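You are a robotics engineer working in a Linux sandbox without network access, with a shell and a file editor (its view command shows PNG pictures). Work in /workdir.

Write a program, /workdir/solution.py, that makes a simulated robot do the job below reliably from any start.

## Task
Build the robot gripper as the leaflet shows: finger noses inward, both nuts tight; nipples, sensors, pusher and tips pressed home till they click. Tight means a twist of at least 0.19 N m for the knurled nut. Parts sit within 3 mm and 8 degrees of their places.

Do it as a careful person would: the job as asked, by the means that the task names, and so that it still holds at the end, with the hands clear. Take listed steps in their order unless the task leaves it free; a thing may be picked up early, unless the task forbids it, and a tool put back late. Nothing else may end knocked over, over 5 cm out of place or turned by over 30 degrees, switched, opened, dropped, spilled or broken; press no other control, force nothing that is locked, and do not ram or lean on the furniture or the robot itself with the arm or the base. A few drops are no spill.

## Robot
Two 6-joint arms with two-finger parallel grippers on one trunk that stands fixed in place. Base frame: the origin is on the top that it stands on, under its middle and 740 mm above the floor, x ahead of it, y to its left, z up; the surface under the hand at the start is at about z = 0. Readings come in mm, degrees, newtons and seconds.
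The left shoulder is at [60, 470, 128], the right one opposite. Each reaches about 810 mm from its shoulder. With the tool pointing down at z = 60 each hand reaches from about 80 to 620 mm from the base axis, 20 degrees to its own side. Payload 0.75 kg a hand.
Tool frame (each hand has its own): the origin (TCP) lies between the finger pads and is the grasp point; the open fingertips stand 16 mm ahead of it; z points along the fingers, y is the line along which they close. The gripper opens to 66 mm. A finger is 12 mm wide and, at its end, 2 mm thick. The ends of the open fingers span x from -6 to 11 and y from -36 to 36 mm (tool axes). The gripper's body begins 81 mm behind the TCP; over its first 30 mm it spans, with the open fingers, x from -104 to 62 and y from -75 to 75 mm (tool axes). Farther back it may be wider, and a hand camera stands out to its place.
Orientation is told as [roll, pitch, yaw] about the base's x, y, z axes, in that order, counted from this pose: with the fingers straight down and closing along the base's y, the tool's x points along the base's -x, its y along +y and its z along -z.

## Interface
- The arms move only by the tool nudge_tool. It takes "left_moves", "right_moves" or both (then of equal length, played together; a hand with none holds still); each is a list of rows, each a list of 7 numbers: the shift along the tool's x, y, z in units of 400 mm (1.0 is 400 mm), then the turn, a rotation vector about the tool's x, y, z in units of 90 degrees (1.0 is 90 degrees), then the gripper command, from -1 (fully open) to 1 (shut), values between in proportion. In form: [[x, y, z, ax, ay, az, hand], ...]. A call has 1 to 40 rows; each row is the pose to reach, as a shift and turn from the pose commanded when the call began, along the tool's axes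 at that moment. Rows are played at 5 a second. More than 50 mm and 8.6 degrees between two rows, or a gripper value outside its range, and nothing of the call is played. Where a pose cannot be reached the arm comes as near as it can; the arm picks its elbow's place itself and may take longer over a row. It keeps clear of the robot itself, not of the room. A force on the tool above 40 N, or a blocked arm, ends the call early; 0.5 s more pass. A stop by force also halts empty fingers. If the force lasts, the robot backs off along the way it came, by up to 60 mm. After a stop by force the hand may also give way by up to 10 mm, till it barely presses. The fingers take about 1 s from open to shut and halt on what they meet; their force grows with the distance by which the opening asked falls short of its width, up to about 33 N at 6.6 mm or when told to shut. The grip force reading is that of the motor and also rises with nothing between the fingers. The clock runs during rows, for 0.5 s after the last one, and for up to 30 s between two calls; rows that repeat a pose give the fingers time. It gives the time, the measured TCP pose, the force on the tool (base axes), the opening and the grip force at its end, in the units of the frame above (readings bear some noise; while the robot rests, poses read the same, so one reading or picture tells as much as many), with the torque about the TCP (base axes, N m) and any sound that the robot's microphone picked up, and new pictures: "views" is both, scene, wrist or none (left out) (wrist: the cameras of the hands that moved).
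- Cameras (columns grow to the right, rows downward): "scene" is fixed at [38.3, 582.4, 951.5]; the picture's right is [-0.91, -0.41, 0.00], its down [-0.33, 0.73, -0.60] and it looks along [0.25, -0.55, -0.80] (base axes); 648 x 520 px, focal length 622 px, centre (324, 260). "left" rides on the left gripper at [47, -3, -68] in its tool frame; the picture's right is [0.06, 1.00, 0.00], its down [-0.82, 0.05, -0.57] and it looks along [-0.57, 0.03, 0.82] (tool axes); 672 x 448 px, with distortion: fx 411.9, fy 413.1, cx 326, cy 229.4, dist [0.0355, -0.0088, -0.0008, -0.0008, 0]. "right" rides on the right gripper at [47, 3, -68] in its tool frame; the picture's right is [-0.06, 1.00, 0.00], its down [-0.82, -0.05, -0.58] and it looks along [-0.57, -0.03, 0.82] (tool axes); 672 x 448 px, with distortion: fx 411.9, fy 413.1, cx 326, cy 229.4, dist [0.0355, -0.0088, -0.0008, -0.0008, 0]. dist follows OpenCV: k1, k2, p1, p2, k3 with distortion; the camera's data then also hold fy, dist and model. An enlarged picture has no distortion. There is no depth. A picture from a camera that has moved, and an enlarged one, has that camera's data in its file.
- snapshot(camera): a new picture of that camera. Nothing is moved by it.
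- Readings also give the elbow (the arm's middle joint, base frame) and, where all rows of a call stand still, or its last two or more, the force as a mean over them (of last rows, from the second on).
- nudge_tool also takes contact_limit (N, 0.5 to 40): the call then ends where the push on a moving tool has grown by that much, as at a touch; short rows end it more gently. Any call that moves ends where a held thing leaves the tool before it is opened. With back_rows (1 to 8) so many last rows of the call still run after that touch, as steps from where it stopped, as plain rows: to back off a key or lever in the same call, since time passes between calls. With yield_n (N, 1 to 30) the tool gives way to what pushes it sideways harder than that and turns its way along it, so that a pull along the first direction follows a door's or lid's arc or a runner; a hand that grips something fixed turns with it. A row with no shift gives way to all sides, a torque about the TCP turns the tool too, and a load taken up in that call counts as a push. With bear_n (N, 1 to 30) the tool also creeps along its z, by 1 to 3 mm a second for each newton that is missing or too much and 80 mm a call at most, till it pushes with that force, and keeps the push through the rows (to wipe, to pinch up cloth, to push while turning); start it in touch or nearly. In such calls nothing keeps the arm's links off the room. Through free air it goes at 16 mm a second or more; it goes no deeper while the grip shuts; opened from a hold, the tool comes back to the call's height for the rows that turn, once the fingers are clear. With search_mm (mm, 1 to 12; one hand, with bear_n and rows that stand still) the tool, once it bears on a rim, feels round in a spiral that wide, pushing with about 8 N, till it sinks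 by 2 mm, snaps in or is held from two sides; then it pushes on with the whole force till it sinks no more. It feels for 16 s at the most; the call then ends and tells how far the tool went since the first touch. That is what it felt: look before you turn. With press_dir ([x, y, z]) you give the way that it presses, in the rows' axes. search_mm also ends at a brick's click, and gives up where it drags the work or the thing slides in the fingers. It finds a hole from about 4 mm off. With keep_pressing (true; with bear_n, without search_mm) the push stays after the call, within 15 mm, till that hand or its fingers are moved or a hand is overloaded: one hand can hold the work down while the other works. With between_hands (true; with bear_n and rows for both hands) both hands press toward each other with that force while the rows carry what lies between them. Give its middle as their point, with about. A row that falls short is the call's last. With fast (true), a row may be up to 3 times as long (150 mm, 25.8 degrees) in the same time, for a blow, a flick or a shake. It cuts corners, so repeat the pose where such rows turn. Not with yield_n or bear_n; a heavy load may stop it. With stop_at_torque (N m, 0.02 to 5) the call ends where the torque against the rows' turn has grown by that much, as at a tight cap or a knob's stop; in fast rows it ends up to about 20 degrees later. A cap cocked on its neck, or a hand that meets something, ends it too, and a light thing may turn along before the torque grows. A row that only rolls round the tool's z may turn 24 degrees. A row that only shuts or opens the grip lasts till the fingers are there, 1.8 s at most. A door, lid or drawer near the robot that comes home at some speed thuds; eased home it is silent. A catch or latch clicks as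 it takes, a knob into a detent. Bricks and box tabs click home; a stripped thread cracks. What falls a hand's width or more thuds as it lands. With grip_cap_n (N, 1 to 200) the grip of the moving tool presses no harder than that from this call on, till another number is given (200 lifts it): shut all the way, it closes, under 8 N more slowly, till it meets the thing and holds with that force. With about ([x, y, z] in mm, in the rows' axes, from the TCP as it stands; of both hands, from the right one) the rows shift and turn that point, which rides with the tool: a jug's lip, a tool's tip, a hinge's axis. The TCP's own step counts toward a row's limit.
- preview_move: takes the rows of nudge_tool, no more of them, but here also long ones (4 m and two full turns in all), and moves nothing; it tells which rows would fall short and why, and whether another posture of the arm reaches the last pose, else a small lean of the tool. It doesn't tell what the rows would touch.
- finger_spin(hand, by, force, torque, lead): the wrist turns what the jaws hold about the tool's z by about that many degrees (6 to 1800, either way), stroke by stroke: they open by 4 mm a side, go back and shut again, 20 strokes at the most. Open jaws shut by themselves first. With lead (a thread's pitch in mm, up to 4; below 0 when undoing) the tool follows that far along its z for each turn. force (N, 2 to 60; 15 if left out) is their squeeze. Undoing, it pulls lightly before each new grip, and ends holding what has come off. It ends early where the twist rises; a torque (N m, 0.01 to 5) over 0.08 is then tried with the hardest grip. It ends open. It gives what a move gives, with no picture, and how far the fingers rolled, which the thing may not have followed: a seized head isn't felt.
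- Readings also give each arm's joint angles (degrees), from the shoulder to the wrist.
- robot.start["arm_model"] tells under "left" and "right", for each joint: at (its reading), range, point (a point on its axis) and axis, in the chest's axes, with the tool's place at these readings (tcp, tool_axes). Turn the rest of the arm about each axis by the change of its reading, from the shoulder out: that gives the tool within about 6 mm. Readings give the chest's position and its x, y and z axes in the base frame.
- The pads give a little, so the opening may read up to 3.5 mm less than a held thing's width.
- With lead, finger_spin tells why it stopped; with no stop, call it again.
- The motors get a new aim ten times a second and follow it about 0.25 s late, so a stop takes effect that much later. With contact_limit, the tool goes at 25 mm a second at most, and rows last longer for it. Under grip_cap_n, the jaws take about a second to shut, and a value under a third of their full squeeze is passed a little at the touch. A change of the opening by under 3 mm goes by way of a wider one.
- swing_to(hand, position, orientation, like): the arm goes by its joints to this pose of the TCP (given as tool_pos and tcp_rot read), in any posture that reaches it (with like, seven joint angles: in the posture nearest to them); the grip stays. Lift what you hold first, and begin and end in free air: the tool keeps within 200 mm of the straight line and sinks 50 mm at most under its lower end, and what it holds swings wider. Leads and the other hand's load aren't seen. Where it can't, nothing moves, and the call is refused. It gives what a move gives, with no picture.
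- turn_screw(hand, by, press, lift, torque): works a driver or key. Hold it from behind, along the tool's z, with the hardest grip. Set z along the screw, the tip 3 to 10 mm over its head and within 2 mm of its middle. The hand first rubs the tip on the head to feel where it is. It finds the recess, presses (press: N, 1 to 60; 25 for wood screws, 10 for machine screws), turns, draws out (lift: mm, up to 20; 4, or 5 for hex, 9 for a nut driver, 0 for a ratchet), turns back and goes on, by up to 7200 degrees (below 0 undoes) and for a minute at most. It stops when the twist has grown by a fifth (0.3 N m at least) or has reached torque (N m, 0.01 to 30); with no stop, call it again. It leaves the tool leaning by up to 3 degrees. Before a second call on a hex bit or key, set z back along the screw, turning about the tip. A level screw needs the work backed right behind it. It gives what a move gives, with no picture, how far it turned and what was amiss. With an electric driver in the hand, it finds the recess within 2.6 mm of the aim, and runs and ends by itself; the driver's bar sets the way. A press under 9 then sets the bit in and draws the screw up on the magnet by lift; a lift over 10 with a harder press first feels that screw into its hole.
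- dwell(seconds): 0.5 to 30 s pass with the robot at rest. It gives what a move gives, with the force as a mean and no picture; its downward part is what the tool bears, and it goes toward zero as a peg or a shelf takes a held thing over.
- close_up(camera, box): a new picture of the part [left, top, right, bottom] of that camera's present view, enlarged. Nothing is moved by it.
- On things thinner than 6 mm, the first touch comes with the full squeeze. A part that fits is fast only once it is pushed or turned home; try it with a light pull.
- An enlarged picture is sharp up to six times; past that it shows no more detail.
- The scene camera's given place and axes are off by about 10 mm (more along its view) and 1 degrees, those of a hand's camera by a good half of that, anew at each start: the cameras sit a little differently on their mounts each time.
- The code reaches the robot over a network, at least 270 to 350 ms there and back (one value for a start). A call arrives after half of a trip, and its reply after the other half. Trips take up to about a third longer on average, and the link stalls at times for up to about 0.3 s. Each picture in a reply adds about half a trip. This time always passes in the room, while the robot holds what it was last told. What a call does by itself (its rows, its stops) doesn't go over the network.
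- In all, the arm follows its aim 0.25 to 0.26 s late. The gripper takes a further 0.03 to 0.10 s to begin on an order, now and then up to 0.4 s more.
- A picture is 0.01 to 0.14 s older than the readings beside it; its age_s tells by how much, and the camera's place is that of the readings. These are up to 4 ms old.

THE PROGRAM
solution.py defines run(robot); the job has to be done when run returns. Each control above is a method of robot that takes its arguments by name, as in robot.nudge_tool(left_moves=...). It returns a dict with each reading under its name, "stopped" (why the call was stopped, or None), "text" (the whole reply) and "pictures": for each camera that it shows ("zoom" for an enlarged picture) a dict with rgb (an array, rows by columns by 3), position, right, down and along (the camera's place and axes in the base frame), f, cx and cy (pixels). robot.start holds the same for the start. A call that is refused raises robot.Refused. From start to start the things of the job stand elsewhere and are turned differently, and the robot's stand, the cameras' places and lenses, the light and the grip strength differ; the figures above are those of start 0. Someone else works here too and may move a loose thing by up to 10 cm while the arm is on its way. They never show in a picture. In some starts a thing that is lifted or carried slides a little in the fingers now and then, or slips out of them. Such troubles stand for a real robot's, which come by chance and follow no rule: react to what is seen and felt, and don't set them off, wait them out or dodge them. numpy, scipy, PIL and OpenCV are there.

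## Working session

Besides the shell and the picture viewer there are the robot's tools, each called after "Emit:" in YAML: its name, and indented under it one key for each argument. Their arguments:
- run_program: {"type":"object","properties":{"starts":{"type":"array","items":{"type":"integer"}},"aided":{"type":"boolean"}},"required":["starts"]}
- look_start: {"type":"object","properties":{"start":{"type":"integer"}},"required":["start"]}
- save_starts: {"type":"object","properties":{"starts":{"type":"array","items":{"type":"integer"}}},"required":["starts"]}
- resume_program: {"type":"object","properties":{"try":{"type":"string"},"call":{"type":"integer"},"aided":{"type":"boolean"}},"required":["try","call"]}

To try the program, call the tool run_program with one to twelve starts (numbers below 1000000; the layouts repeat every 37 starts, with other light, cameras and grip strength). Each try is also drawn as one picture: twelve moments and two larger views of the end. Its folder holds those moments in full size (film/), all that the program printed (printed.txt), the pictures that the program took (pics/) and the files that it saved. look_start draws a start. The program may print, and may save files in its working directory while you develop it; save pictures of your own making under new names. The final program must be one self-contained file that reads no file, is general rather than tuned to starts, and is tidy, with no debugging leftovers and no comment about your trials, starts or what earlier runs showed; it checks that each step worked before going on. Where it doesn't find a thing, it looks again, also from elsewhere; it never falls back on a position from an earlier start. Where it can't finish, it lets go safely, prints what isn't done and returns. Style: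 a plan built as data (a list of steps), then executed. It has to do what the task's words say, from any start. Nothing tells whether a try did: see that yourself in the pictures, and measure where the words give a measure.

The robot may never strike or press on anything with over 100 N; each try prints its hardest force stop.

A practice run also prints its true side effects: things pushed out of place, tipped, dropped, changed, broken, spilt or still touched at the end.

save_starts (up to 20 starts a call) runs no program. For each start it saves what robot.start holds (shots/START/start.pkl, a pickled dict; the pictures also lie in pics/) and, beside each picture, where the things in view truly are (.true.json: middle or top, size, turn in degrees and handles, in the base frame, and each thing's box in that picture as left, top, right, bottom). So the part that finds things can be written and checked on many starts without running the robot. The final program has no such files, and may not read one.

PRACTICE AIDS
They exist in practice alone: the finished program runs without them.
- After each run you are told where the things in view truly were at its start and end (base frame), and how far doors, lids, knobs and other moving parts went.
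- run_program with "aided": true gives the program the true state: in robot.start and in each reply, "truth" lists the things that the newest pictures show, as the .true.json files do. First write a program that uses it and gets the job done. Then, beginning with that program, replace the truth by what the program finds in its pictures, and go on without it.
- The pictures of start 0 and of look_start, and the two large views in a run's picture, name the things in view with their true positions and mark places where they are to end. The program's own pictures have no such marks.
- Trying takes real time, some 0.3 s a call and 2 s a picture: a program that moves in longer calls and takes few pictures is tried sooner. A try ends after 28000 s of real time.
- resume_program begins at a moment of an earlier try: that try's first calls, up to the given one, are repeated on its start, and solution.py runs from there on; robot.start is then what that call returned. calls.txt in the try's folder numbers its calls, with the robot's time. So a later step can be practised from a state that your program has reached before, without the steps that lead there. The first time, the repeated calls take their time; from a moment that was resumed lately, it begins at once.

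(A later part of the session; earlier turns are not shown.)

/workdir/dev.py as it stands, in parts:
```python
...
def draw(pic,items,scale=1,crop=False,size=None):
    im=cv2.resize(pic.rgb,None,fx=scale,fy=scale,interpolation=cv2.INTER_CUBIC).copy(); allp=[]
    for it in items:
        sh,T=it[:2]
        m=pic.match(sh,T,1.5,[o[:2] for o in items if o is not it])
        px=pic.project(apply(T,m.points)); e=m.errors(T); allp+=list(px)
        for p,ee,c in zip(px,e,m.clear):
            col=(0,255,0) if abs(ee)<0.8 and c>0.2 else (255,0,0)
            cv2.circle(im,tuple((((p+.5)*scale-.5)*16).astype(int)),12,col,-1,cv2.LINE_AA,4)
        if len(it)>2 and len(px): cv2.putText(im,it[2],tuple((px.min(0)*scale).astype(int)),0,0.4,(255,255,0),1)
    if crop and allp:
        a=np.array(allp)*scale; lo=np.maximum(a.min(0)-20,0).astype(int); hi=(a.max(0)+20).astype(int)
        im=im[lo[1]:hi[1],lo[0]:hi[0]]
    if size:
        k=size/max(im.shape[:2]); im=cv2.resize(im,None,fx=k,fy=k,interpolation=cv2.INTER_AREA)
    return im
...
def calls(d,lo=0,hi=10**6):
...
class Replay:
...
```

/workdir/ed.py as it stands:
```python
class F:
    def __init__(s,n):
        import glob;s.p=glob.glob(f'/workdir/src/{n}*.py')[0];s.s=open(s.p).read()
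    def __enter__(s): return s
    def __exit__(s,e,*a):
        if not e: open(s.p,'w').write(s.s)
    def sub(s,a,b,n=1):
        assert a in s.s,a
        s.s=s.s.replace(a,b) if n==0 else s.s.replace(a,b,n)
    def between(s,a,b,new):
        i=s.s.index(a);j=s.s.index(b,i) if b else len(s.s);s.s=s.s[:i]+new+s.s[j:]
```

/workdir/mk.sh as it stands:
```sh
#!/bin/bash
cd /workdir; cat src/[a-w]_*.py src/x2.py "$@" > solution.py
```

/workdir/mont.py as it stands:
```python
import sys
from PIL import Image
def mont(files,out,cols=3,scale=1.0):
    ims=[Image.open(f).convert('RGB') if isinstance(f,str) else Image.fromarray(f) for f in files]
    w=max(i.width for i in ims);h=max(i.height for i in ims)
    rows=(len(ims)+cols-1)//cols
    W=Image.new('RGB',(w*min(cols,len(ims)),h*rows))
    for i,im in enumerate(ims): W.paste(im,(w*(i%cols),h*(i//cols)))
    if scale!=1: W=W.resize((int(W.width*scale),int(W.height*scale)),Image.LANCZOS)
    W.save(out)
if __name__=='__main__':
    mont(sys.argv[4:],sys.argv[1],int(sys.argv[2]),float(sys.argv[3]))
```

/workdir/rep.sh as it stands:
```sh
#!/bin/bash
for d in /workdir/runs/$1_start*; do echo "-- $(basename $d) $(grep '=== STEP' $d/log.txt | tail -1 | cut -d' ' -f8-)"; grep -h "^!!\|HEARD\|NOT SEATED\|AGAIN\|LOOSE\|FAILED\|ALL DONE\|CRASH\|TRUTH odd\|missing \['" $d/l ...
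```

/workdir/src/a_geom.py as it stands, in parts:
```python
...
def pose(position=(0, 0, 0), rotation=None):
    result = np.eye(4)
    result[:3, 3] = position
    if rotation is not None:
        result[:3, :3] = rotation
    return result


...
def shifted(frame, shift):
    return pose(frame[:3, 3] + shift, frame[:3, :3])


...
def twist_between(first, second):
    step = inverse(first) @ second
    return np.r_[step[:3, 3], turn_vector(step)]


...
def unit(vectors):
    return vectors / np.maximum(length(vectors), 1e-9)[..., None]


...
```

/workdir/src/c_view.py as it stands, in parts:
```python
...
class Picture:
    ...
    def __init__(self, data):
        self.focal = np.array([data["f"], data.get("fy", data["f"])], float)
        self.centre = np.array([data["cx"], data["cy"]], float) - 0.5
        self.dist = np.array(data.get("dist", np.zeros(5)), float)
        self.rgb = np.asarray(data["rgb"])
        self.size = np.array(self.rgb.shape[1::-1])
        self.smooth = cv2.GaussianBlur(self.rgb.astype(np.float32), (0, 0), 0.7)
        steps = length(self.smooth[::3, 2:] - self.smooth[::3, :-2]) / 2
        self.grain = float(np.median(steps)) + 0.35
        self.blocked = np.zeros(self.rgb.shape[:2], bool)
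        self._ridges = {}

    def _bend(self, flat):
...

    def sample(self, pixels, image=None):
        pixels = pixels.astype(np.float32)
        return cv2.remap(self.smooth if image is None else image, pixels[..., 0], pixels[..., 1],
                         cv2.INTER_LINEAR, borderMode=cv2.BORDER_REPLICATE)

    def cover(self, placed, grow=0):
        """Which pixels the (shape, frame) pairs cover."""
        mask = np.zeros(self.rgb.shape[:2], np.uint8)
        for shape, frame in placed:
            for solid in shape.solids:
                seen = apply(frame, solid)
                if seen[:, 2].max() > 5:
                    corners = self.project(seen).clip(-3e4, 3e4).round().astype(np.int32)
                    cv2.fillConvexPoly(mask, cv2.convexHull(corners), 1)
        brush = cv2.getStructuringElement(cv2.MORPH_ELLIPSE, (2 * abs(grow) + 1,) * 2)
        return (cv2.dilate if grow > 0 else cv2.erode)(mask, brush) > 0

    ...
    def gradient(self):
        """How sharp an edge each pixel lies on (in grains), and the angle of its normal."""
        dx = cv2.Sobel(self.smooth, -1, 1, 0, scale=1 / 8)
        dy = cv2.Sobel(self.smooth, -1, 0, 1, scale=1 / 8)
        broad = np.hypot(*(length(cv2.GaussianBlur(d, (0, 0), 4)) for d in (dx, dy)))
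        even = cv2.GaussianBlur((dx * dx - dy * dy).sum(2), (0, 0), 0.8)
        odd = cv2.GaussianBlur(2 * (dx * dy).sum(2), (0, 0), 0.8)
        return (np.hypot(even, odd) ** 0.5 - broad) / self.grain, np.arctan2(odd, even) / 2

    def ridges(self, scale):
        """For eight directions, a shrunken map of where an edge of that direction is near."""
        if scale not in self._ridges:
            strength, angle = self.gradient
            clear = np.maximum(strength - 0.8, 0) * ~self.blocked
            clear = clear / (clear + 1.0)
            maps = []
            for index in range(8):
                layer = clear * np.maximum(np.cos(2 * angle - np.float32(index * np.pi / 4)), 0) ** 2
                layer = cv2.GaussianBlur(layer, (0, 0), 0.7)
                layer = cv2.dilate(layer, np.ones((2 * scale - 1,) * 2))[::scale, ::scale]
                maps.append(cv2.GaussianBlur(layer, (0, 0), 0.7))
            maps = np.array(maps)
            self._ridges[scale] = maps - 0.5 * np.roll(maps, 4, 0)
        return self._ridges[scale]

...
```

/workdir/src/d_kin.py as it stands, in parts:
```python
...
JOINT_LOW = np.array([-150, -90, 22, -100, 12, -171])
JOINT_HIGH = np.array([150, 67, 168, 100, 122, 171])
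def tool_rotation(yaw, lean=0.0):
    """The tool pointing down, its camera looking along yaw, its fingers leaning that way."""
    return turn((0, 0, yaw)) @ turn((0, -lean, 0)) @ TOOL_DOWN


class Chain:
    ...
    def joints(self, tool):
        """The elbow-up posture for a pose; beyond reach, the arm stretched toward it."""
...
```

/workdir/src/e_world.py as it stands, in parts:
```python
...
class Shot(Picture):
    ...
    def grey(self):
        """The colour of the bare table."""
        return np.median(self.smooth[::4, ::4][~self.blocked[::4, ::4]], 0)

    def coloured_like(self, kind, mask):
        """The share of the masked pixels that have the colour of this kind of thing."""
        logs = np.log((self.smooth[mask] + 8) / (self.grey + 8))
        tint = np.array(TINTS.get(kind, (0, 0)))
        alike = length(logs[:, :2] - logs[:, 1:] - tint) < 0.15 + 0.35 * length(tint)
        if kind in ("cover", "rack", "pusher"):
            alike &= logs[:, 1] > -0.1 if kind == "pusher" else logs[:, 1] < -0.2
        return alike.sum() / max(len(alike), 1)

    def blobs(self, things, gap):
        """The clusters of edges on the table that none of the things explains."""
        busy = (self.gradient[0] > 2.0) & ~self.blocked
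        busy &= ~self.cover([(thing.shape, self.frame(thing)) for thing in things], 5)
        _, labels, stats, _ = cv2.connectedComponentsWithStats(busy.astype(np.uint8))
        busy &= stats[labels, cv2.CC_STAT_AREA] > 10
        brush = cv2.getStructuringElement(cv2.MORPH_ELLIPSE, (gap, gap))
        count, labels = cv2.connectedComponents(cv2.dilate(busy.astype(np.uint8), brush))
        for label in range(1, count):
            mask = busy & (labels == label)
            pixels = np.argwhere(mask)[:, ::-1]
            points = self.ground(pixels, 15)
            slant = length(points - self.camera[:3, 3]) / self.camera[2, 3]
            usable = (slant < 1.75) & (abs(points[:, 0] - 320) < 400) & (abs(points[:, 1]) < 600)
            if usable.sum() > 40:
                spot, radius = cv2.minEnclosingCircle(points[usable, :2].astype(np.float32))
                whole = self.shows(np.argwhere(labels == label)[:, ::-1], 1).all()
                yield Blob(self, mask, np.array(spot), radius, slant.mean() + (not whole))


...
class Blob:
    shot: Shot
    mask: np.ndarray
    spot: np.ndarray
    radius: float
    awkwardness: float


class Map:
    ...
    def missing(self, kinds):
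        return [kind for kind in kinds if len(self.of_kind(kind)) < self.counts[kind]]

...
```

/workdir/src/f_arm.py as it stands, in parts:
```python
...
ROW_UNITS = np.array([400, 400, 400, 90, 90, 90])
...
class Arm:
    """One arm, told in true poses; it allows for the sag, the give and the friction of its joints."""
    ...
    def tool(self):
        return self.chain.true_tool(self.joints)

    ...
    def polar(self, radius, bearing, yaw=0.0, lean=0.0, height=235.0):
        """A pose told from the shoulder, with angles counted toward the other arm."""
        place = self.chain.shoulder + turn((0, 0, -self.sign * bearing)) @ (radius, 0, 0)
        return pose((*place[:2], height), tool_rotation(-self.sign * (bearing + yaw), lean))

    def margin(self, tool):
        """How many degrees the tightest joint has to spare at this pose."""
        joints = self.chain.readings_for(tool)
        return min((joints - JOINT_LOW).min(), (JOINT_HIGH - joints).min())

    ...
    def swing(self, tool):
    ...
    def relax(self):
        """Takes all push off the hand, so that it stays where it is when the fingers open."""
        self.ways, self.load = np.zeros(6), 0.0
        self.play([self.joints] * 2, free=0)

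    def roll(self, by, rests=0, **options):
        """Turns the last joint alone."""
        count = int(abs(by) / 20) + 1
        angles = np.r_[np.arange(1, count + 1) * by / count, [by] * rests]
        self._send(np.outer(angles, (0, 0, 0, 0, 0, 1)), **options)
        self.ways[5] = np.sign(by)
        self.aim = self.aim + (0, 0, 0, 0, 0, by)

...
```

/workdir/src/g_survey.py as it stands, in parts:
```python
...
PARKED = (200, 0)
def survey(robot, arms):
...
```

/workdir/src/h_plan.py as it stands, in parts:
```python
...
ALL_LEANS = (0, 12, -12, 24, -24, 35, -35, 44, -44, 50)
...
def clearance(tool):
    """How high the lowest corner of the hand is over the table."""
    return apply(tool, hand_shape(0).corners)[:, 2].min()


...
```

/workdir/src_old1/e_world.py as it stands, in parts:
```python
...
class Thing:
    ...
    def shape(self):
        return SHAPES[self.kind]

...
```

```bash
cd /workdir && for d in runs/036_start0 runs/036_start4 runs/036_start9; do ls -la --time-style=+%T $d | tail -n +4 | awk '{printf "%s %s %s; ",$5,$6,$7}'; echo; tail -3 $d/printed.txt; done; free -m; cat /sys/fs/cgroup/memory.events /sys/fs/cgroup/memory.peak /sys/fs/cgroup/memory.max 2>/dev/null; ps aux --sort=-rss | head -5 | cut -c1-150; cat > an22.py <<'E'
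from dev import *
import resource
m=lambda:resource.getrusage(0).ru_maxrss//1024
r=Replay(sys.argv[1],int(sys.argv[1].split('start')[1]));arms=[Arm(r,'left'),Arm(r,'right')];print('before',m());t=time.time();table=survey(r,arms)
print('after',m(),round(time.time()-t),table.missing(table.counts))
E
python3 an22.py 034_start1
```

```text
4096 15:01:58 .link; 13511127 15:01:58 calls.pkl; 1151 15:11:39 log2.txt; 4096 15:01:56 pics; 0 15:00:22 printed.txt; 99009 15:00:22 solution.py; 
11214730 15:01:34 calls.pkl; 1238 00:00:00 calls.txt; 4096 15:05:27 film; 1119442 00:00:00 film.png; 1077 15:03:13 log2.txt; 4096 15:01:31 pics; 0 14:59:56 printed.txt; 99009 14:59:55 solution.py; 
4096 15:01:38 .link; 12137767 15:01:38 calls.pkl; 453 15:05:51 log2.txt; 4096 15:01:36 pics; 0 14:59:59 printed.txt; 99009 14:59:59 solution.py; 
               total        used        free      shared  buff/cache   available
Mem:            3984         311        3729          13         135        3673
Swap:              0           0           0
USER       PID %CPU %MEM    VSZ   RSS TTY      STAT START   TIME COMMAND
root         1  0.3  0.3  65916 13692 ?        S<Ll 11:13   0:55 /process_api --firecracker-init --addr 0.0.0.0:2024 --max-ws-buffer-size 32768 --bloc
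agent    17472  0.0  0.1   7112  4228 ?        R    15:11   0:00 ps aux --sort=-rss
agent      444  0.0  0.0   6060  3576 ?        Ss   11:13   0:00 bash /dev/fd/3
before 131
after 753 49 []
```

```bash
cd /workdir && python3 - <<'E'
from ed import F
with F('c_') as f:
    f.sub('''        self.rgb = np.asarray(data["rgb"])
        self.size = np.array(self.rgb.shape[1::-1])
        self.smooth = cv2.GaussianBlur(self.rgb.astype(np.float32), (0, 0), 0.7)
''','''        self._fine = cv2.GaussianBlur(np.asarray(data["rgb"]).astype(np.uint16) * 256, (7, 7), 0.7)
        self.size = np.array(self._fine.shape[1::-1])
''')
    f.sub('np.zeros(self.rgb.shape[:2], bool)\n        self._ridges = {}\n','''np.zeros(self.size[::-1], bool)
        self._ridges = {}

    @property
    def smooth(self):
        return self._fine / np.float32(256)
''')
    f.sub('self.rgb.shape[:2]','self.size[::-1]')
    f.between('    def sample(','    def cover(','''    def sample(self, pixels):
        pixels = pixels.astype(np.float32)
        return cv2.remap(self._fine, pixels[..., 0], pixels[..., 1], cv2.INTER_LINEAR,
                         borderMode=cv2.BORDER_REPLICATE) / np.float32(256)

    def colours(self, where):
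        return self._fine[where] / np.float32(256)

''')
    f.sub('''        return (np.hypot(even, odd) ** 0.5 - broad) / self.grain, np.arctan2(odd, even) / 2
''','''        return np.float16([(np.hypot(even, odd) ** 0.5 - broad) / self.grain, np.arctan2(odd, even) / 2])
''')
    f.sub('strength, angle = self.gradient','strength, angle = np.float32(self.gradient)')
    f.sub('self._ridges[scale] = maps - 0.5 * np.roll(maps, 4, 0)','self._ridges[scale] = np.int8((120 * (maps - 0.5 * np.roll(maps, 4, 0))).round())')
with F('e_') as f:
    f.sub('np.median(self.smooth[::4, ::4][~self.blocked[::4, ::4]], 0)','np.median(self.colours(~self.blocked)[::17], 0)')
    f.sub('self.smooth[mask]','self.colours(mask)')
    f.sub('yield Blob(self, mask,','yield Blob(self, np.nonzero(mask),')
    f.sub('    mask: np.ndarray\n','    mask: tuple\n')
s=open('dev.py').read().replace('cv2.resize(pic.rgb','cv2.resize(np.uint8(pic.smooth)');open('dev.py','w').write(s)
E
python3 -m cProfile -s tottime an22.py 034_start1 | head -22 | cut -c1-130; env | grep -i thread
```

```text
before 134
after 355 85 []
         31742817 function calls (31725287 primitive calls) in 86.256 seconds

   Ordered by: internal time

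   ncalls  tottime  percall  cumtime  percall filename:lineno(function)
   782889    7.545    0.000    7.545    0.000 {method 'reduce' of 'numpy.ufunc' objects}
    49408    4.555    0.000   15.612    0.000 a_geom.py:192(hides)
     9161    3.480    0.000    5.695    0.001 {built-in method builtins.sum}
   173869    3.008    0.000    3.994    0.000 _index_tricks_impl.py:344(__getitem__)
   138180    2.937    0.000    9.907    0.000 numeric.py:1556(cross)
    85503    2.763    0.000    3.767    0.000 c_view.py:27(_bend)
   835658    2.468    0.000    3.777    0.000 numeric.py:1420(normalize_axis_tuple)
    11211    2.333    0.000    5.533    0.000 c_view.py:84(find_edges)
  1154247    2.215    0.000    2.215    0.000 c_view.py:145(<genexpr>)
   172677    2.149    0.000    2.149    0.000 {Rodrigues}
   321227    1.996    0.000    4.461    0.000 _linalg.py:2623(norm)
    20743    1.991    0.000   32.098    0.002 c_view.py:69(outline)
    33561    1.865    0.000    1.865    0.000 {remap}
   414918    1.753    0.000    6.277    0.000 numeric.py:1482(moveaxis)
    28432    1.654    0.000    4.881    0.000 a_geom.py:28(turn_vector)
```

Emit:
run_program:
  starts: [0,2,3,4,5,7,8,9]
  aided: true

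```text
start 0: the program ran to its end; ended at 1420 s after 675 calls; force stops 0; side effects: none; picture: runs/037_start0/film.png
truly, at the start (base frame, mm): gripper flange middle [291.0, -17.0, 37.0], turned -85.0 degrees; dowel pin middle [92.0, -277.0, 15.0], turned 12.0 degrees; dowel pin middle [209.0, -358.0, 15.0], turned -7.0 degrees; orange cushion ring middle [195.0, 31.0, 5.0], turned -171.0 degrees; yellow housing middle [135.0, 272.0, 12.0], turned -56.0 degrees; piston middle [160.0, -273.0, 24.0], turned -125.0 degrees; blue guide plate middle [211.0, 133.0, 7.0], turned 179.0 degrees; jaw slide middle [388.0, -43.0, 18.0], turned 88.0 degrees; jaw slide middle [347.0, -255.0, 18.0], turned 56.0 degrees; black cover plate middle [407.0, 275.0, 5.0], turned 91.0 degrees; gripper finger middle [405.0, -142.0, 24.0], turned -8.0 degrees; gripper finger middle [345.0, -335.0, 24.0], turned -47.0 degrees; brass hose nipple middle [394.0, -422.0, 17.0], turned -169.0 degrees; brass hose nipple middle [388.0, 28.0, 17.0], turned 100.0 degrees; green sensor middle [323.0, -199.0, 18.0], turned -150.0 degrees; green sensor middle [281.0, -395.0, 18.0], turned -42.0 degrees
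truly, at the end (base frame, mm): gripper flange middle [286.0, -21.0, 37.0], turned -88.0 degrees; yellow housing middle [308.0, -20.0, 26.0], turned -87.0 degrees; piston middle [308.0, -21.0, 48.0], turned -145.0 degrees; blue guide plate middle [307.0, -21.0, 45.0], turned 92.0 degrees; jaw slide middle [307.0, 13.0, 60.0], turned -88.0 degrees; jaw slide middle [308.0, -53.0, 60.0], turned 92.0 degrees; black cover plate middle [307.0, -21.0, 56.0], turned 92.0 degrees; gripper finger middle [307.0, 8.0, 86.0], turned -88.0 degrees; gripper finger middle [308.0, -48.0, 86.0], turned 92.0 degrees; brass hose nipple middle [255.0, -43.0, 21.0], turned -87.0 degrees; brass hose nipple middle [253.0, -1.0, 21.0], turned 152.0 degrees; green sensor middle [252.0, 41.0, 22.0], turned -127.0 degrees; green sensor middle [257.0, -85.0, 22.0], turned -40.0 degrees; knurled nut middle [311.0, -94.0, 70.0], turned 119.0 degrees; knurled nut middle [305.0, 54.0, 70.0], turned 100.0 degrees; white pusher middle [308.0, -21.0, 72.0], turned -24.0 degrees
mount tip: the hand does not get there

start 2: the program ran to its end; ended at 1898 s after 961 calls; force stops 0; side effects: none; picture: runs/037_start2/film.png
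truly, at the start (base frame, mm): gripper flange middle [345.0, 143.0, 37.0], turned -68.0 degrees; dowel pin middle [207.0, -48.0, 15.0], turned 113.0 degrees; dowel pin middle [166.0, -52.0, 15.0], turned -163.0 degrees; orange cushion ring middle [184.0, 67.0, 5.0], turned -164.0 degrees; yellow housing middle [182.0, 335.0, 12.0], turned -116.0 degrees; piston middle [433.0, -169.0, 24.0], turned -47.0 degrees; blue guide plate middle [321.0, 453.0, 7.0], turned -88.0 degrees; jaw slide middle [320.0, -279.0, 18.0], turned 90.0 degrees; jaw slide middle [143.0, -4.0, 18.0], turned -87.0 degrees; black cover plate middle [508.0, 438.0, 5.0], turned 130.0 degrees; gripper finger middle [513.0, 226.0, 24.0], turned 3.0 degrees; gripper finger middle [529.0, -236.0, 24.0], turned 104.0 degrees; brass hose nipple middle [124.0, -242.0, 17.0], turned -147.0 degrees; brass hose nipple middle [512.0, -112.0, 17.0], turned 137.0 degrees; green sensor middle [412.0, -79.0, 18.0], turned -174.0 degrees; green sensor middle [402.0, -26.0, 18.0], turned 34.0 degrees
truly, at the end (base frame, mm): gripper flange middle [343.0, 145.0, 37.0], turned -68.0 degrees; yellow housing middle [363.0, 153.0, 26.0], turned -68.0 degrees; blue guide plate middle [363.0, 154.0, 45.0], turned -68.0 degrees; jaw slide middle [350.0, 185.0, 60.0], turned 111.0 degrees; jaw slide middle [375.0, 123.0, 60.0], turned -68.0 degrees; black cover plate middle [363.0, 154.0, 56.0], turned 112.0 degrees; gripper finger middle [352.0, 180.0, 86.0], turned -69.0 degrees; gripper finger middle [373.0, 127.0, 86.0], turned 112.0 degrees; brass hose nipple middle [321.0, 114.0, 21.0], turned -68.0 degrees; brass hose nipple middle [305.0, 153.0, 21.0], turned 172.0 degrees; green sensor middle [336.0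, 75.0, 22.0], turned -170.0 degrees; green sensor middle [290.0, 192.0, 22.0], turned 101.0 degrees; knurled nut middle [336.0, 222.0, 70.0], turned 72.0 degrees; knurled nut middle [391.0, 85.0, 70.0], turned 45.0 degrees; white pusher middle [363.0, 154.0, 72.0], turned 89.0 degrees; red finger tip middle [371.0, 134.0, 112.0], turned 32.0 degrees
mount slide: the part slipped out of the fingers
mount slide: the slide is not where it was
mount finger: the part slipped out of the fingers

start 3: the program ran to its end; ended at 1609 s after 787 calls; force stops 0; side effects: none; picture: runs/037_start3/film.png
truly, at the start (base frame, mm): gripper flange middle [338.0, 98.0, 37.0], turned -101.0 degrees; dowel pin middle [193.0, -287.0, 15.0], turned 100.0 degrees; dowel pin middle [560.0, -278.0, 15.0], turned 158.0 degrees; orange cushion ring middle [313.0, -296.0, 5.0], turned 159.0 degrees; yellow housing middle [92.0, 256.0, 12.0], turned 169.0 degrees; piston middle [382.0, -138.0, 24.0], turned 13.0 degrees; blue guide plate middle [289.0, 323.0, 7.0], turned 86.0 degrees; jaw slide middle [240.0, 87.0, 18.0], turned 80.0 degrees; jaw slide middle [464.0, -176.0, 18.0], turned 101.0 degrees; black cover plate middle [426.0, 364.0, 5.0], turned -99.0 degrees; gripper finger middle [275.0, -212.0, 24.0], turned -148.0 degrees; gripper finger middle [445.0, 131.0, 24.0], turned -149.0 degrees; brass hose nipple middle [163.0, 44.0, 17.0], turned -178.0 degrees; brass hose nipple middle [462.0, 203.0, 17.0], turned -16.0 degrees; green sensor middle [146.0, -268.0, 18.0], turned -71.0 degrees; green sensor middle [506.0, -202.0, 18.0], turned -112.0 degrees
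truly, at the end (base frame, mm): gripper flange middle [335.0, 101.0, 37.0], turned -100.0 degrees; yellow housing middle [356.0, 98.0, 26.0], turned 80.0 degrees; piston middle [357.0, 97.0, 48.0], turned 56.0 degrees; blue guide plate middle [356.0, 97.0, 45.0], turned 80.0 degrees; jaw slide middle [362.0, 130.0, 60.0], turned 79.0 degrees; jaw slide middle [350.0, 65.0, 60.0], turned -100.0 degrees; black cover plate middle [356.0, 98.0, 56.0], turned -100.0 degrees; gripper finger middle [351.0, 70.0, 86.0], turned 80.0 degrees; gripper finger middle [361.0, 125.0, 86.0], turned -101.0 degrees; brass hose nipple middle [307.0, 127.0, 21.0], turned -160.0 degrees; brass hose nipple middle [300.0, 86.0, 21.0], turned -100.0 degrees; green sensor middle [293.0, 44.0, 22.0], turned -99.0 degrees; green sensor middle [315.0, 168.0, 22.0], turned 14.0 degrees; knurled nut middle [344.0, 24.0, 70.0], turned 53.0 degrees; knurled nut middle [370.0, 170.0, 70.0], turned 51.0 degrees; white pusher middle [357.0, 97.0, 72.0], turned 28.0 degrees

start 4: the program ran to its end; ended at 1924 s after 946 calls; force stops 0; side effects: none; picture: runs/037_start4/film.png
truly, at the start (base frame, mm): gripper flange middle [384.0, 128.0, 37.0], turned -70.0 degrees; dowel pin middle [297.0, -250.0, 15.0], turned 180.0 degrees; orange cushion ring middle [184.0, -318.0, 5.0], turned -7.0 degrees; yellow housing middle [219.0, 212.0, 12.0], turned -104.0 degrees; piston middle [338.0, -252.0, 24.0], turned 27.0 degrees; blue guide plate middle [281.0, 443.0, 7.0], turned -13.0 degrees; jaw slide middle [289.0, -371.0, 18.0], turned -41.0 degrees; jaw slide middle [85.0, 36.0, 18.0], turned 131.0 degrees; black cover plate middle [498.0, 420.0, 5.0], turned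 -132.0 degrees; gripper finger middle [147.0, -50.0, 24.0], turned -124.0 degrees; gripper finger middle [153.0, 86.0, 24.0], turned 150.0 degrees; brass hose nipple middle [497.0, -352.0, 17.0], turned -176.0 degrees; brass hose nipple middle [200.0, -19.0, 17.0], turned 166.0 degrees; green sensor middle [227.0, 45.0, 18.0], turned 54.0 degrees; green sensor middle [326.0, -180.0, 18.0], turned 106.0 degrees; knurled nut middle [389.0, -180.0, 9.0], turned 19.0 degrees
truly, at the end (base frame, mm): gripper flange middle [379.0, 132.0, 37.0], turned -71.0 degrees; yellow housing middle [401.0, 138.0, 26.0], turned -71.0 degrees; blue guide plate middle [400.0, 139.0, 45.0], turned -71.0 degrees; black cover plate middle [400.0, 138.0, 56.0], turned 109.0 degrees; gripper finger middle [408.0, 113.0, 86.0], turned 109.0 degrees; gripper finger middle [390.0, 167.0, 86.0], turned -71.0 degrees; brass hose nipple middle [356.0, 101.0, 21.0], turned -131.0 degrees; brass hose nipple middle [342.0, 141.0, 21.0], turned -132.0 degrees; green sensor middle [328.0, 181.0, 22.0], turned 105.0 degrees; green sensor middle [370.0, 62.0, 22.0], turned 41.0 degrees; knurled nut middle [424.0, 69.0, 70.0], turned 48.0 degrees; knurled nut middle [376.0, 209.0, 70.0], turned -143.0 degrees; white pusher middle [401.0, 139.0, 72.0], turned 122.0 degrees; red finger tip middle [392.0, 159.0, 112.0], turned 5.0 degrees; red finger tip middle [406.0, 119.0, 113.0], turned -35.0 degrees; pin holder middle [290.0, -95.0, 8.0], turned -90.0 degrees

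start 5: the program ran to its end; ended at 1998 s after 980 calls; force stops 0; side effects: none; picture: runs/037_start5/film.png
truly, at the start (base frame, mm): gripper flange middle [195.0, 63.0, 37.0], turned 137.0 degrees; dowel pin middle [412.0, -204.0, 15.0], turned 148.0 degrees; dowel pin middle [367.0, 124.0, 15.0], turned -136.0 degrees; orange cushion ring middle [352.0, -282.0, 5.0], turned 155.0 degrees; yellow housing middle [21.0, 262.0, 12.0], turned 154.0 degrees; piston middle [400.0, -118.0, 24.0], turned -25.0 degrees; blue guide plate middle [237.0, 270.0, 7.0], turned -104.0 degrees; jaw slide middle [409.0, -266.0, 18.0], turned -61.0 degrees; jaw slide middle [300.0, -259.0, 18.0], turned -68.0 degrees; black cover plate middle [397.0, 380.0, 5.0], turned -75.0 degrees; gripper finger middle [143.0, -87.0, 24.0], turned -139.0 degrees; gripper finger middle [372.0, -10.0, 24.0], turned -58.0 degrees; brass hose nipple middle [428.0, -345.0, 17.0], turned -19.0 degrees; brass hose nipple middle [167.0, -359.0, 17.0], turned -22.0 degrees; green sensor middle [127.0, -270.0, 18.0], turned -140.0 degrees; green sensor middle [358.0, 50.0, 18.0], turned 93.0 degrees
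truly, at the end (base frame, mm): gripper flange middle [194.0, 65.0, 37.0], turned 136.0 degrees; yellow housing middle [179.0, 49.0, 26.0], turned 136.0 degrees; blue guide plate middle [179.0, 49.0, 45.0], turned -44.0 degrees; jaw slide middle [156.0, 72.0, 60.0], turned -44.0 degrees; jaw slide middle [203.0, 27.0, 60.0], turned -44.0 degrees; black cover plate middle [180.0, 49.0, 56.0], turned -44.0 degrees; gripper finger middle [200.0, 30.0, 86.0], turned 136.0 degrees; gripper finger middle [160.0, 69.0, 86.0], turned -44.0 degrees; brass hose nipple middle [232.0, 73.0, 21.0], turned 13.0 degrees; brass hose nipple middle [202.0, 102.0, 21.0], turned -166.0 degrees; green sensor middle [262.0, 44.0, 22.0], turned 54.0 degrees; knurled nut middle [126.0, 100.0, 70.0], turned 180.0 degrees; knurled nut middle [232.0, -3.0, 70.0], turned -23.0 degrees; white pusher middle [179.0, 49.0, 72.0], turned 40.0 degrees; red finger tip middle [165.0, 64.0, 112.0], turned 24.0 degrees; red finger tip middle [195.0, 35.0, 112.0], turned -12.0 degrees
mount nipple: the fingers missed the nipple
mount nipple: the fingers missed the nipple
mount nipple: the fingers missed the nipple
mount nipple: the fingers missed the nipple
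mount nipple: the fingers missed the nipple
mount nipple: the fingers missed the nipple
mount nipple: the fingers missed the nipple
mount nipple: the fingers missed the nipple
mount nipple: the fingers missed the nipple
mount nipple: the fingers missed the nipple
mount nipple: the fingers missed the nipple
mount nipple: the fingers missed the nipple

start 7: the program ran to its end; ended at 844 s after 372 calls; force stops 0; side effects: none; picture: runs/037_start7/film.png
truly, at the start (base frame, mm): gripper flange middle [202.0, -85.0, 37.0], turned 124.0 degrees; dowel pin middle [376.0, -20.0, 15.0], turned 171.0 degrees; dowel pin middle [90.0, -359.0, 15.0], turned -82.0 degrees; orange cushion ring middle [279.0, -484.0, 5.0], turned 140.0 degrees; yellow housing middle [138.0, 212.0, 12.0], turned 152.0 degrees; piston middle [432.0, -411.0, 24.0], turned 85.0 degrees; blue guide plate middle [311.0, 157.0, 7.0], turned -100.0 degrees; jaw slide middle [121.0, -241.0, 18.0], turned 88.0 degrees; jaw slide middle [393.0, -86.0, 18.0], turned 168.0 degrees; black cover plate middle [427.0, 123.0, 5.0], turned 62.0 degrees; gripper finger middle [331.0, -71.0, 24.0], turned -100.0 degrees; gripper finger middle [371.0, -311.0, 24.0], turned 21.0 degrees; brass hose nipple middle [627.0, -319.0, 17.0], turned -88.0 degrees; brass hose nipple middle [347.0, -442.0, 17.0], turned 100.0 degrees; green sensor middle [458.0, -307.0, 18.0], turned -49.0 degrees; green sensor middle [237.0, -459.0, 18.0], turned 178.0 degrees
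truly, at the end (base frame, mm): gripper flange middle [202.0, -85.0, 37.0], turned 124.0 degrees; dowel pin middle [207.0, -133.0, 18.0], turned -125.0 degrees; dowel pin middle [90.0, -359.0, 15.0], turned -82.0 degrees; orange cushion ring middle [183.0, -99.0, 19.0], turned -138.0 degrees; yellow housing middle [138.0, 212.0, 12.0], turned 152.0 degrees; piston middle [432.0, -411.0, 24.0], turned 85.0 degrees; blue guide plate middle [311.0, 157.0, 7.0], turned -100.0 degrees; jaw slide middle [121.0, -241.0, 18.0], turned 88.0 degrees; jaw slide middle [393.0, -86.0, 18.0], turned 168.0 degrees; black cover plate middle [427.0, 123.0, 5.0], turned 62.0 degrees; gripper finger middle [331.0, -71.0, 24.0], turned -100.0 degrees; gripper finger middle [371.0, -311.0, 24.0], turned 21.0 degrees; brass hose nipple middle [216.0, -50.0, 21.0], turned 4.0 degrees; brass hose nipple middle [240.0, -85.0, 21.0], turned -176.0 degrees; green sensor middle [264.0, -119.0, 22.0], turned 39.0 degrees; green sensor middle [192.0, -15.0, 22.0], turned -125.0 degrees
mount ring: the ring is not where it was
mount pin: the hand does not get there
mount pin: the hand does not get there
mount pin: the hand does not get there
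mount pin: the hand does not get there
mount pin: the hand does not get there
mount pin: the hand does not get there
mount pin: the hand does not get there
mount pin: the hand does not get there
mount pin: the hand does not get there
mount pin: the hand does not get there
mount pin: the hand does not get there
mount pin: the hand does not get there
mount pin: the hand does not get there
mount pin: the hand does not get there

start 8: the program ran to its end; ended at 644 s after 322 calls; force stops 0; side effects: none; picture: runs/037_start8/film.png
truly, at the start (base frame, mm): gripper flange middle [345.0, 155.0, 37.0], turned 144.0 degrees; dowel pin middle [374.0, -187.0, 15.0], turned 45.0 degrees; orange cushion ring middle [502.0, -120.0, 5.0], turned -83.0 degrees; yellow housing middle [92.0, 211.0, 12.0], turned 104.0 degrees; piston middle [402.0, -322.0, 24.0], turned 78.0 degrees; blue guide plate middle [271.0, 384.0, 7.0], turned -168.0 degrees; jaw slide middle [202.0, 39.0, 18.0], turned -78.0 degrees; jaw slide middle [210.0, -286.0, 18.0], turned 147.0 degrees; black cover plate middle [419.0, 406.0, 5.0], turned -101.0 degrees; gripper finger middle [485.0, -242.0, 24.0], turned 178.0 degrees; gripper finger middle [185.0, -32.0, 24.0], turned 0.0 degrees; brass hose nipple middle [400.0, -143.0, 17.0], turned -125.0 degrees; brass hose nipple middle [474.0, 138.0, 17.0], turned 5.0 degrees; green sensor middle [310.0, 30.0, 18.0], turned 128.0 degrees; green sensor middle [78.0, -17.0, 18.0], turned 15.0 degrees; knurled nut middle [413.0, -26.0, 9.0], turned -19.0 degrees
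truly, at the end (base frame, mm): gripper flange middle [345.0, 155.0, 37.0], turned 144.0 degrees; dowel pin middle [374.0, -187.0, 15.0], turned 45.0 degrees; orange cushion ring middle [502.0, -120.0, 5.0], turned -83.0 degrees; yellow housing middle [92.0, 211.0, 12.0], turned 104.0 degrees; piston middle [402.0, -322.0, 24.0], turned 78.0 degrees; blue guide plate middle [271.0, 384.0, 7.0], turned -168.0 degrees; jaw slide middle [202.0, 39.0, 18.0], turned -78.0 degrees; jaw slide middle [210.0, -286.0, 18.0], turned 147.0 degrees; black cover plate middle [419.0, 406.0, 5.0], turned -101.0 degrees; gripper finger middle [485.0, -242.0, 24.0], turned 178.0 degrees; gripper finger middle [185.0, -32.0, 24.0], turned 0.0 degrees; brass hose nipple middle [400.0, -143.0, 17.0], turned -125.0 degrees; brass hose nipple middle [474.0, 138.0, 17.0], turned 5.0 degrees; green sensor middle [415.0, 144.0, 22.0], turned 98.0 degrees; green sensor middle [78.0, -17.0, 18.0], turned 15.0 degrees; knurled nut middle [413.0, -26.0, 9.0], turned -19.0 degrees
mount sensor: the hand does not get there
mount sensor: the hand does not get there
mount sensor: the hand does not get there
mount sensor: the hand does not get there
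mount sensor: the hand does not get there
mount sensor: the hand does not get there
mount sensor: the hand does not get there
mount sensor: the hand does not get there
mount sensor: the hand does not get there
mount sensor: the hand does not get there
mount sensor: the hand does not get there
mount sensor: the hand does not get there
mount sensor: the hand does not get there
mount sensor: the hand does not get there

start 9: the program ran to its end; ended at 1623 s after 778 calls; force stops 0; side effects: none; picture: runs/037_start9/film.png
truly, at the start (base frame, mm): gripper flange middle [246.0, 50.0, 37.0], turned -2.0 degrees; dowel pin middle [477.0, -157.0, 15.0], turned 27.0 degrees; dowel pin middle [321.0, -203.0, 15.0], turned 49.0 degrees; orange cushion ring middle [121.0, -249.0, 5.0], turned -57.0 degrees; yellow housing middle [216.0, 361.0, 12.0], turned -118.0 degrees; piston middle [491.0, -291.0, 24.0], turned 111.0 degrees; blue guide plate middle [378.0, 212.0, 7.0], turned 5.0 degrees; jaw slide middle [325.0, -81.0, 18.0], turned -132.0 degrees; black cover plate middle [429.0, 365.0, 5.0], turned 89.0 degrees; gripper finger middle [533.0, -202.0, 24.0], turned -159.0 degrees; gripper finger middle [441.0, 64.0, 24.0], turned -151.0 degrees; brass hose nipple middle [551.0, -321.0, 17.0], turned 18.0 degrees; green sensor middle [530.0, -245.0, 18.0], turned -88.0 degrees; green sensor middle [443.0, -171.0, 18.0], turned 177.0 degrees; knurled nut middle [379.0, -84.0, 9.0], turned -166.0 degrees; knurled nut middle [214.0, -384.0, 9.0], turned 165.0 degrees
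truly, at the end (base frame, mm): gripper flange middle [245.0, 55.0, 37.0], turned -1.0 degrees; yellow housing middle [245.0, 77.0, 26.0], turned -1.0 degrees; blue guide plate middle [244.0, 77.0, 45.0], turned -1.0 degrees; black cover plate middle [245.0, 78.0, 56.0], turned 179.0 degrees; gripper finger middle [273.0, 77.0, 86.0], turned 179.0 degrees; gripper finger middle [216.0, 78.0, 86.0], turned -1.0 degrees; brass hose nipple middle [265.0, 22.0, 21.0], turned 122.0 degrees; green sensor middle [307.0, 21.0, 22.0], turned -133.0 degrees; knurled nut middle [171.0, 78.0, 70.0], turned 156.0 degrees; knurled nut middle [319.0, 75.0, 70.0], turned -69.0 degrees; white pusher middle [245.0, 77.0, 72.0], turned -66.0 degrees; red finger tip middle [265.0, 77.0, 112.0], turned 150.0 degrees; red finger tip middle [223.0, 78.0, 112.0], turned -165.0 degrees; pin holder middle [240.0, -145.0, 8.0], turned -90.0 degrees
mount finger: the part slipped out of the fingers
```

```bash
cd /workdir && sort -k2 -n /tmp/mem.log | tail -1; ./rep.sh 037
```

```text
15:27:35 2339 9.25
-- 037_start0 call 644 t 1353.5
NOT SEATED [ 4.53 -0.27 8.26]
!! 644 the hand does not get there [ 202.94 -506.72 57.47] 1353.5
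ALL DONE []
-- 037_start2 call 937 t 1849.7
65 TRUTH odd guide [321. 453. 7.] yaw -88.0 tilt 0
65 TRUTH odd cover [508. 438. 5.] yaw 130.0 tilt 0
!! 336 the part slipped out of the fingers [143.74 -8.39 71.62] 647.5
340 TRUTH odd slide [182. -7. 10.] yaw -99.0 tilt 101
401 TRUTH odd slide [ 422. -508. 18.] yaw -162.0 tilt 0
!! 401 the slide is not where it was [ 419.02 -511.76 68.77] 778.5
836 HEARD thud
!! 836 the part slipped out of the fingers [ 531.52 -237.76 198.49] 1641.2
839 TRUTH odd finger [ 463. -289. 12.] yaw 177.0 tilt 90
ALL DONE []
-- 037_start3 call 763 t 1557.6
NOT SEATED [-0.46 3.17 8. ]
NOT SEATED [0.74 2.75 7.75]
ALL DONE []
-- 037_start4 call 921 t 1870.2
772 TRUTH odd nut [424. 69. 70.] yaw 52.0 tilt 0
ALL DONE []
-- 037_start5 call 957 t 1947.7
65 TRUTH odd flange [195. 63. 37.] yaw 137.0 tilt 0
65 TRUTH odd pin [ 412. -204. 15.] yaw 148.0 tilt 0
65 TRUTH odd pin [367. 124. 15.] yaw -136.0 tilt 0
65 TRUTH odd ring [ 352. -282. 5.] yaw 155.0 tilt 0
65 TRUTH odd housing [ 21. 262. 12.] yaw 154.0 tilt 0
65 TRUTH odd piston [ 400. -118. 24.] yaw -25.0 tilt 0
65 TRUTH odd guide [237. 270. 7.] yaw -104.0 tilt 0
65 TRUTH odd slide [ 409. -266. 18.] yaw -61.0 tilt 0
65 TRUTH odd slide [ 300. -259. 18.] yaw -68.0 tilt 0
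65 TRUTH odd cover [397. 380. 5.] yaw -75.0 tilt 0
65 TRUTH odd finger [143. -87. 24.] yaw -139.0 tilt 0
65 TRUTH odd finger [372. -10. 24.] yaw -58.0 tilt 0
65 TRUTH odd nipple [ 167. -359. 17.] yaw -22.0 tilt 0
65 TRUTH odd sensor [ 127. -270. 18.] yaw -140.0 tilt 0
-- 037_start7 call 358 t 808.1
164 TRUTH odd ring [ 250. -513. 5.] yaw 141.0 tilt 0
!! 164 the ring is not where it was [ 283.25 -484.61 58.2 ] 328.9
167 TRUTH odd ring [ 235. -528. 5.] yaw 141.0 tilt 0
!! 214 the hand does not get there [ 94.61 -356.09 97.05] 432.6
!! 226 the hand does not get there [ 93.99 -354.56 83.57] 464.7
!! 238 the hand does not get there [ 94.28 -354.5 81.65] 496.5
!! 250 the hand does not get there [ 93.97 -354.71 95.61] 527.9
!! 262 the hand does not get there [ 92.79 -355.43 97.59] 558.5
!! 274 the hand does not get there [ 93.64 -354.34 78.67] 590.0
!! 286 the hand does not get there [ 93.96 -354.56 80.58] 621.6
!! 298 the hand does not get there [ 92.78 -355.32 96.51] 652.6
!! 310 the hand does not get there [ 94.95 -354.76 90.7 ] 683.4
!! 322 the hand does not get there [ 94.29 -354.94 97.62] 714.2
!! 334 the hand does not get there [ 93.66 -354.76 92.68] 744.9
-- 037_start8 call 302 t 602.8
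65 TRUTH odd flange [345. 155. 37.] yaw 144.0 tilt 0
65 TRUTH odd ring [ 502. -120. 5.] yaw -83.0 tilt 0
65 TRUTH odd guide [271. 384. 7.] yaw -168.0 tilt 0
65 TRUTH odd cover [419. 406. 5.] yaw -101.0 tilt 0
65 TRUTH odd nipple [474. 138. 17.] yaw 5.0 tilt 0
80 TRUTH odd sensor [415. 144. 22.] yaw 98.0 tilt 0
!! 86 the hand does not get there [ 86.19 -19.83 122.46] 166.1
!! 104 the hand does not get there [ 84.06 -18.12 128.5 ] 203.1
!! 122 the hand does not get there [ 85.59 -17.74 123.18] 239.9
!! 140 the hand does not get there [ 86.29 -18.25 123.19] 276.6
!! 158 the hand does not get there [ 85.37 -19.52 125.78] 313.4
!! 176 the hand does not get there [ 88.03 -17.08 118.58] 349.8
!! 194 the hand does not get there [ 82.72 -19.38 133.09] 386.3
!! 212 the hand does not get there [ 83.54 -19.1 130.88] 422.4
-- 037_start9 call 754 t 1569.9
125 HEARD pop
PRESS AGAIN snappop
195 TRUTH odd flange [246. 50. 37.] yaw -2.0 tilt 0
195 TRUTH odd ring [247. 72. 19.] yaw 148.0 tilt 0
195 TRUTH odd nipple [265. 17. 21.] yaw 121.0 tilt 0
195 TRUTH odd nipple [223. 18. 21.] yaw 55.0 tilt 0
195 TRUTH odd sensor [307. 15. 22.] yaw -134.0 tilt 0
NOT SEATED [ 2.78 -1.14 10.64]
202 TRUTH odd sensor [181. 20. 22.] yaw -151.0 tilt 0
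214 TRUTH odd pin [205. 73. 18.] yaw 53.0 tilt 0
329 TRUTH odd housing [247. 72. 26.] yaw -2.0 tilt 0
329 TRUTH odd piston [247. 72. 48.] yaw 149.0 tilt 0
NOT SEATED [0.21 1.42 9.12]
392 TRUTH odd cover [247. 72. 57.] yaw 178.0 tilt 0
```

```bash
cd /workdir
grep -B3 -m1 "^!! 214" runs/037_start7/log.txt | cut -c1-170; grep -B3 -m1 "^!! 86" runs/037_start8/log.txt | cut -c1-170; grep -v "TRUTH odd" runs/037_start5/log.txt | grep -B6 -m1 "^!!"  | cut -c1-170; grep "^## .*nipple\|shut.*open 1[0-9]\|shut.*open [0-9]\." runs/037_start5/log.txt | sed -n '3,36p' | cut -c1-110 | tail -9; python3 - <<'E'
from dev import *
for d,n in (('037_start7',213),('037_start8',85)):
    for c in calls(d,n,n+1):
        print(c[0],[l[:260] for l in c[3]['text'].split('\n') if not l.startswith(('left_','right_','chest','clock','truth'))][:3],[k for k in c[3] if not k.startswith(('left','right','chest'))])
E
```

```text
=== STEP 6 mount pin try 1 call 210 t 421.2
## 210 pin 0 [ 92. -360.] right [ 348. -192.] cost 6.5 lean 12 joints [ 74. -23. 155. -0. 60. -1.] [44. 26. 93. -0. 73. -1.]
213 seen pin 0.8 0.75 38 [0.21 0.68 0.04 0. 0.01 0. ]
!! 214 the hand does not get there [ 94.61 -356.09 97.05] 432.6
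## 80 sensor 0 [ 81. -19.] left direct cost 3.1 lean 0 joints [-88. 33. 80. 0. 67. 108.] [-45. 12. 113. 0. 55. -38.]
detour [30. 30. 30. 30. 30. 30. 30. 30. 30. 16. -2. 10.]
85 seen sensor 0.63 0.57 99 [-0.37 0.41 -0. 0.01 -0.01 -0.05]
!! 86 the hand does not get there [ 86.19 -19.83 122.46] 166.1
## 118 nipple 0 [ 176. -357.] right direct cost 5.3 lean 10 joints [ 56. -21. 154. -12. 51. 116.] [73. 43. 61. -5. 67. 27.]
122 seen nipple 0.92 0.91 118 [-0.82 -0.9 -0.22 -0.03 0.01 0.65]
124 r at part miss [-0. 0.1 15.6] [ 0.1 -0.1 -0.1] F [1.8, 0.0, 3.1] open 29.6
127 r at part miss [-0.5 0.1 16.1] [ 0.1 -0. 0.1] F [-0.9, 1.6, 2.6] open 29.6
130 r at part miss [ 0.3 -0. 15.7] [ 0.1 -0.1 -0.2] F [0.3, 0.3, 3.2] open 29.6
131 r shut miss [ 0.3 -0.6 15.6] [-0. -0.1 -0.2] F [-1.3, 1.3, 2.0] open 5.7
!! 131 the fingers missed the nipple [ 176.21 -359.37 45.88] 259.3
## 372 nipple 0 [ 438. -342.] right direct cost 4.6 lean 10 joints [ 19. 13. 114. -2. 43. 9.] [73. 43. 61. -5.
377 r shut miss [-0.5 -0.6 -0.9] [0.3 0.1 0.4] F [2.2, 1.1, 2.2] open 15.6
## 391 nipple 90 [ 91. -311.] right [ 516. -540.] cost 8.9 lean 35 joints [109. 2. 144. -24. 65. -23.] [ 13. 3
399 r shut miss [ 1. -0.6 -0.2] [-0.1 0. -0.2] F [-1.0, 0.2, 2.0] open 15.6
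## 408 nipple 0 [ 518. -540.] right direct cost 5.8 lean 20 joints [ -4. 19. 106. -16. 38. 40.] [ 79. 42. 65. 
417 r shut miss [-1. -0. -2.] [ 0.3 0.1 -0. ] F [-0.9, 0.3, 3.9] open 15.6
462 l shut miss [-1.4 -0.6 -1.9] [ 0.2 -0. -0.3] F [1.8, -2.2, 3.8] open 6.5
483 r shut miss [-0.8 1.4 -1.2] [-0.3 0.2 0.6] F [0.9, 1.5, 4.8] open 6.8
532 r shut miss [-0.9 0. -1.1] [-0.6 -0.1 0.2] F [-2.1, -1.4, 3.7] open 10.6
213 ["right hand out of reach, approached as far as the arm can: row 5 (row 5: the arm would meet the robot's body; short by 5.0 mm and 0.0 degrees)", "right joints allow a turn about the tool's z of: [30.0, 0.0]"] ['stopped', 'text', 'clock', 'truth', 'pictures']
214 ["right hand out of reach, approached as far as the arm can: row 1 (row 1: the arm would meet the robot's body; short by 9.0 mm and 0.0 degrees)", "right joints allow a turn about the tool's z of: [0.0, 0.0]"] ['stopped', 'text', 'clock', 'truth', 'pictures']
85 ["left hand out of reach, approached as far as the arm can: row 4 (row 4: the arm would meet the robot's body; short by 8.0 mm and 0.0 degrees)", "left joints allow a turn about the tool's z of: [60.0, -10.0]"] ['stopped', 'text', 'clock', 'truth', 'pictures']
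86 ["left hand out of reach, approached as far as the arm can: row 1 (row 1: the arm would meet the robot's body; short by 12.0 mm and 1.0 degrees)", "left joints allow a turn about the tool's z of: [60.0, -10.0]"] ['stopped', 'text', 'clock', 'truth', 'pictures']
```

```bash
cd /workdir && cat > /tmp/t.py <<'E'

def run(robot):
    arms=[Arm(robot,'left'),Arm(robot,'right')];rng=np.random.default_rng(0);out=[]
    for a in arms: a.swing(a.polar(*PARKED))
    while len(out)<900:
        a=arms[rng.integers(2)];kind=len(out)%3==0
        if kind: tool=a.polar(rng.uniform(100,230),rng.uniform(-20,110),rng.uniform(-180,180),rng.choice(ALL_LEANS),rng.uniform(15,45))
        else:
            r,an=rng.uniform(70,170),rng.uniform(-1.6,1.6);tool=pose((r*np.cos(an),r*np.sin(an),rng.choice([rng.uniform(15,45),rng.uniform(15,240)])),tool_rotation(rng.uniform(0,360),rng.choice(ALL_LEANS)))
        if a.margin(tool)<0 or clearance(tool)<0: continue
        mid=a.chain.joints(a.polar(300,0));q=a.chain.joints(tool)
        near=a.chain.joints(shifted(tool,(150,0,60) if not kind else np.r_[unit(tool[:2,3]-a.chain.shoulder[:2])*120,60])).clip(JOINT_LOW,JOINT_HIGH)
        path=[mid,*np.linspace(mid,near,4)[1:],q];start=a.chain.tool(a.aim)
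        rows=[(twist_between(start,a.chain.tool(j))/ROW_UNITS).tolist()+[0.0] for j in path]
        try: r=robot.preview_move(**{a.side+'_moves':rows})
        except robot.Refused as e: r={'text':'REFUSED '+str(e)}
        out.append((a.side,kind,tool,q,r))
    pickle.dump(out,open('probe.pkl','wb'))
E
./mk.sh /tmp/t.py
```

```text
(no output)
```

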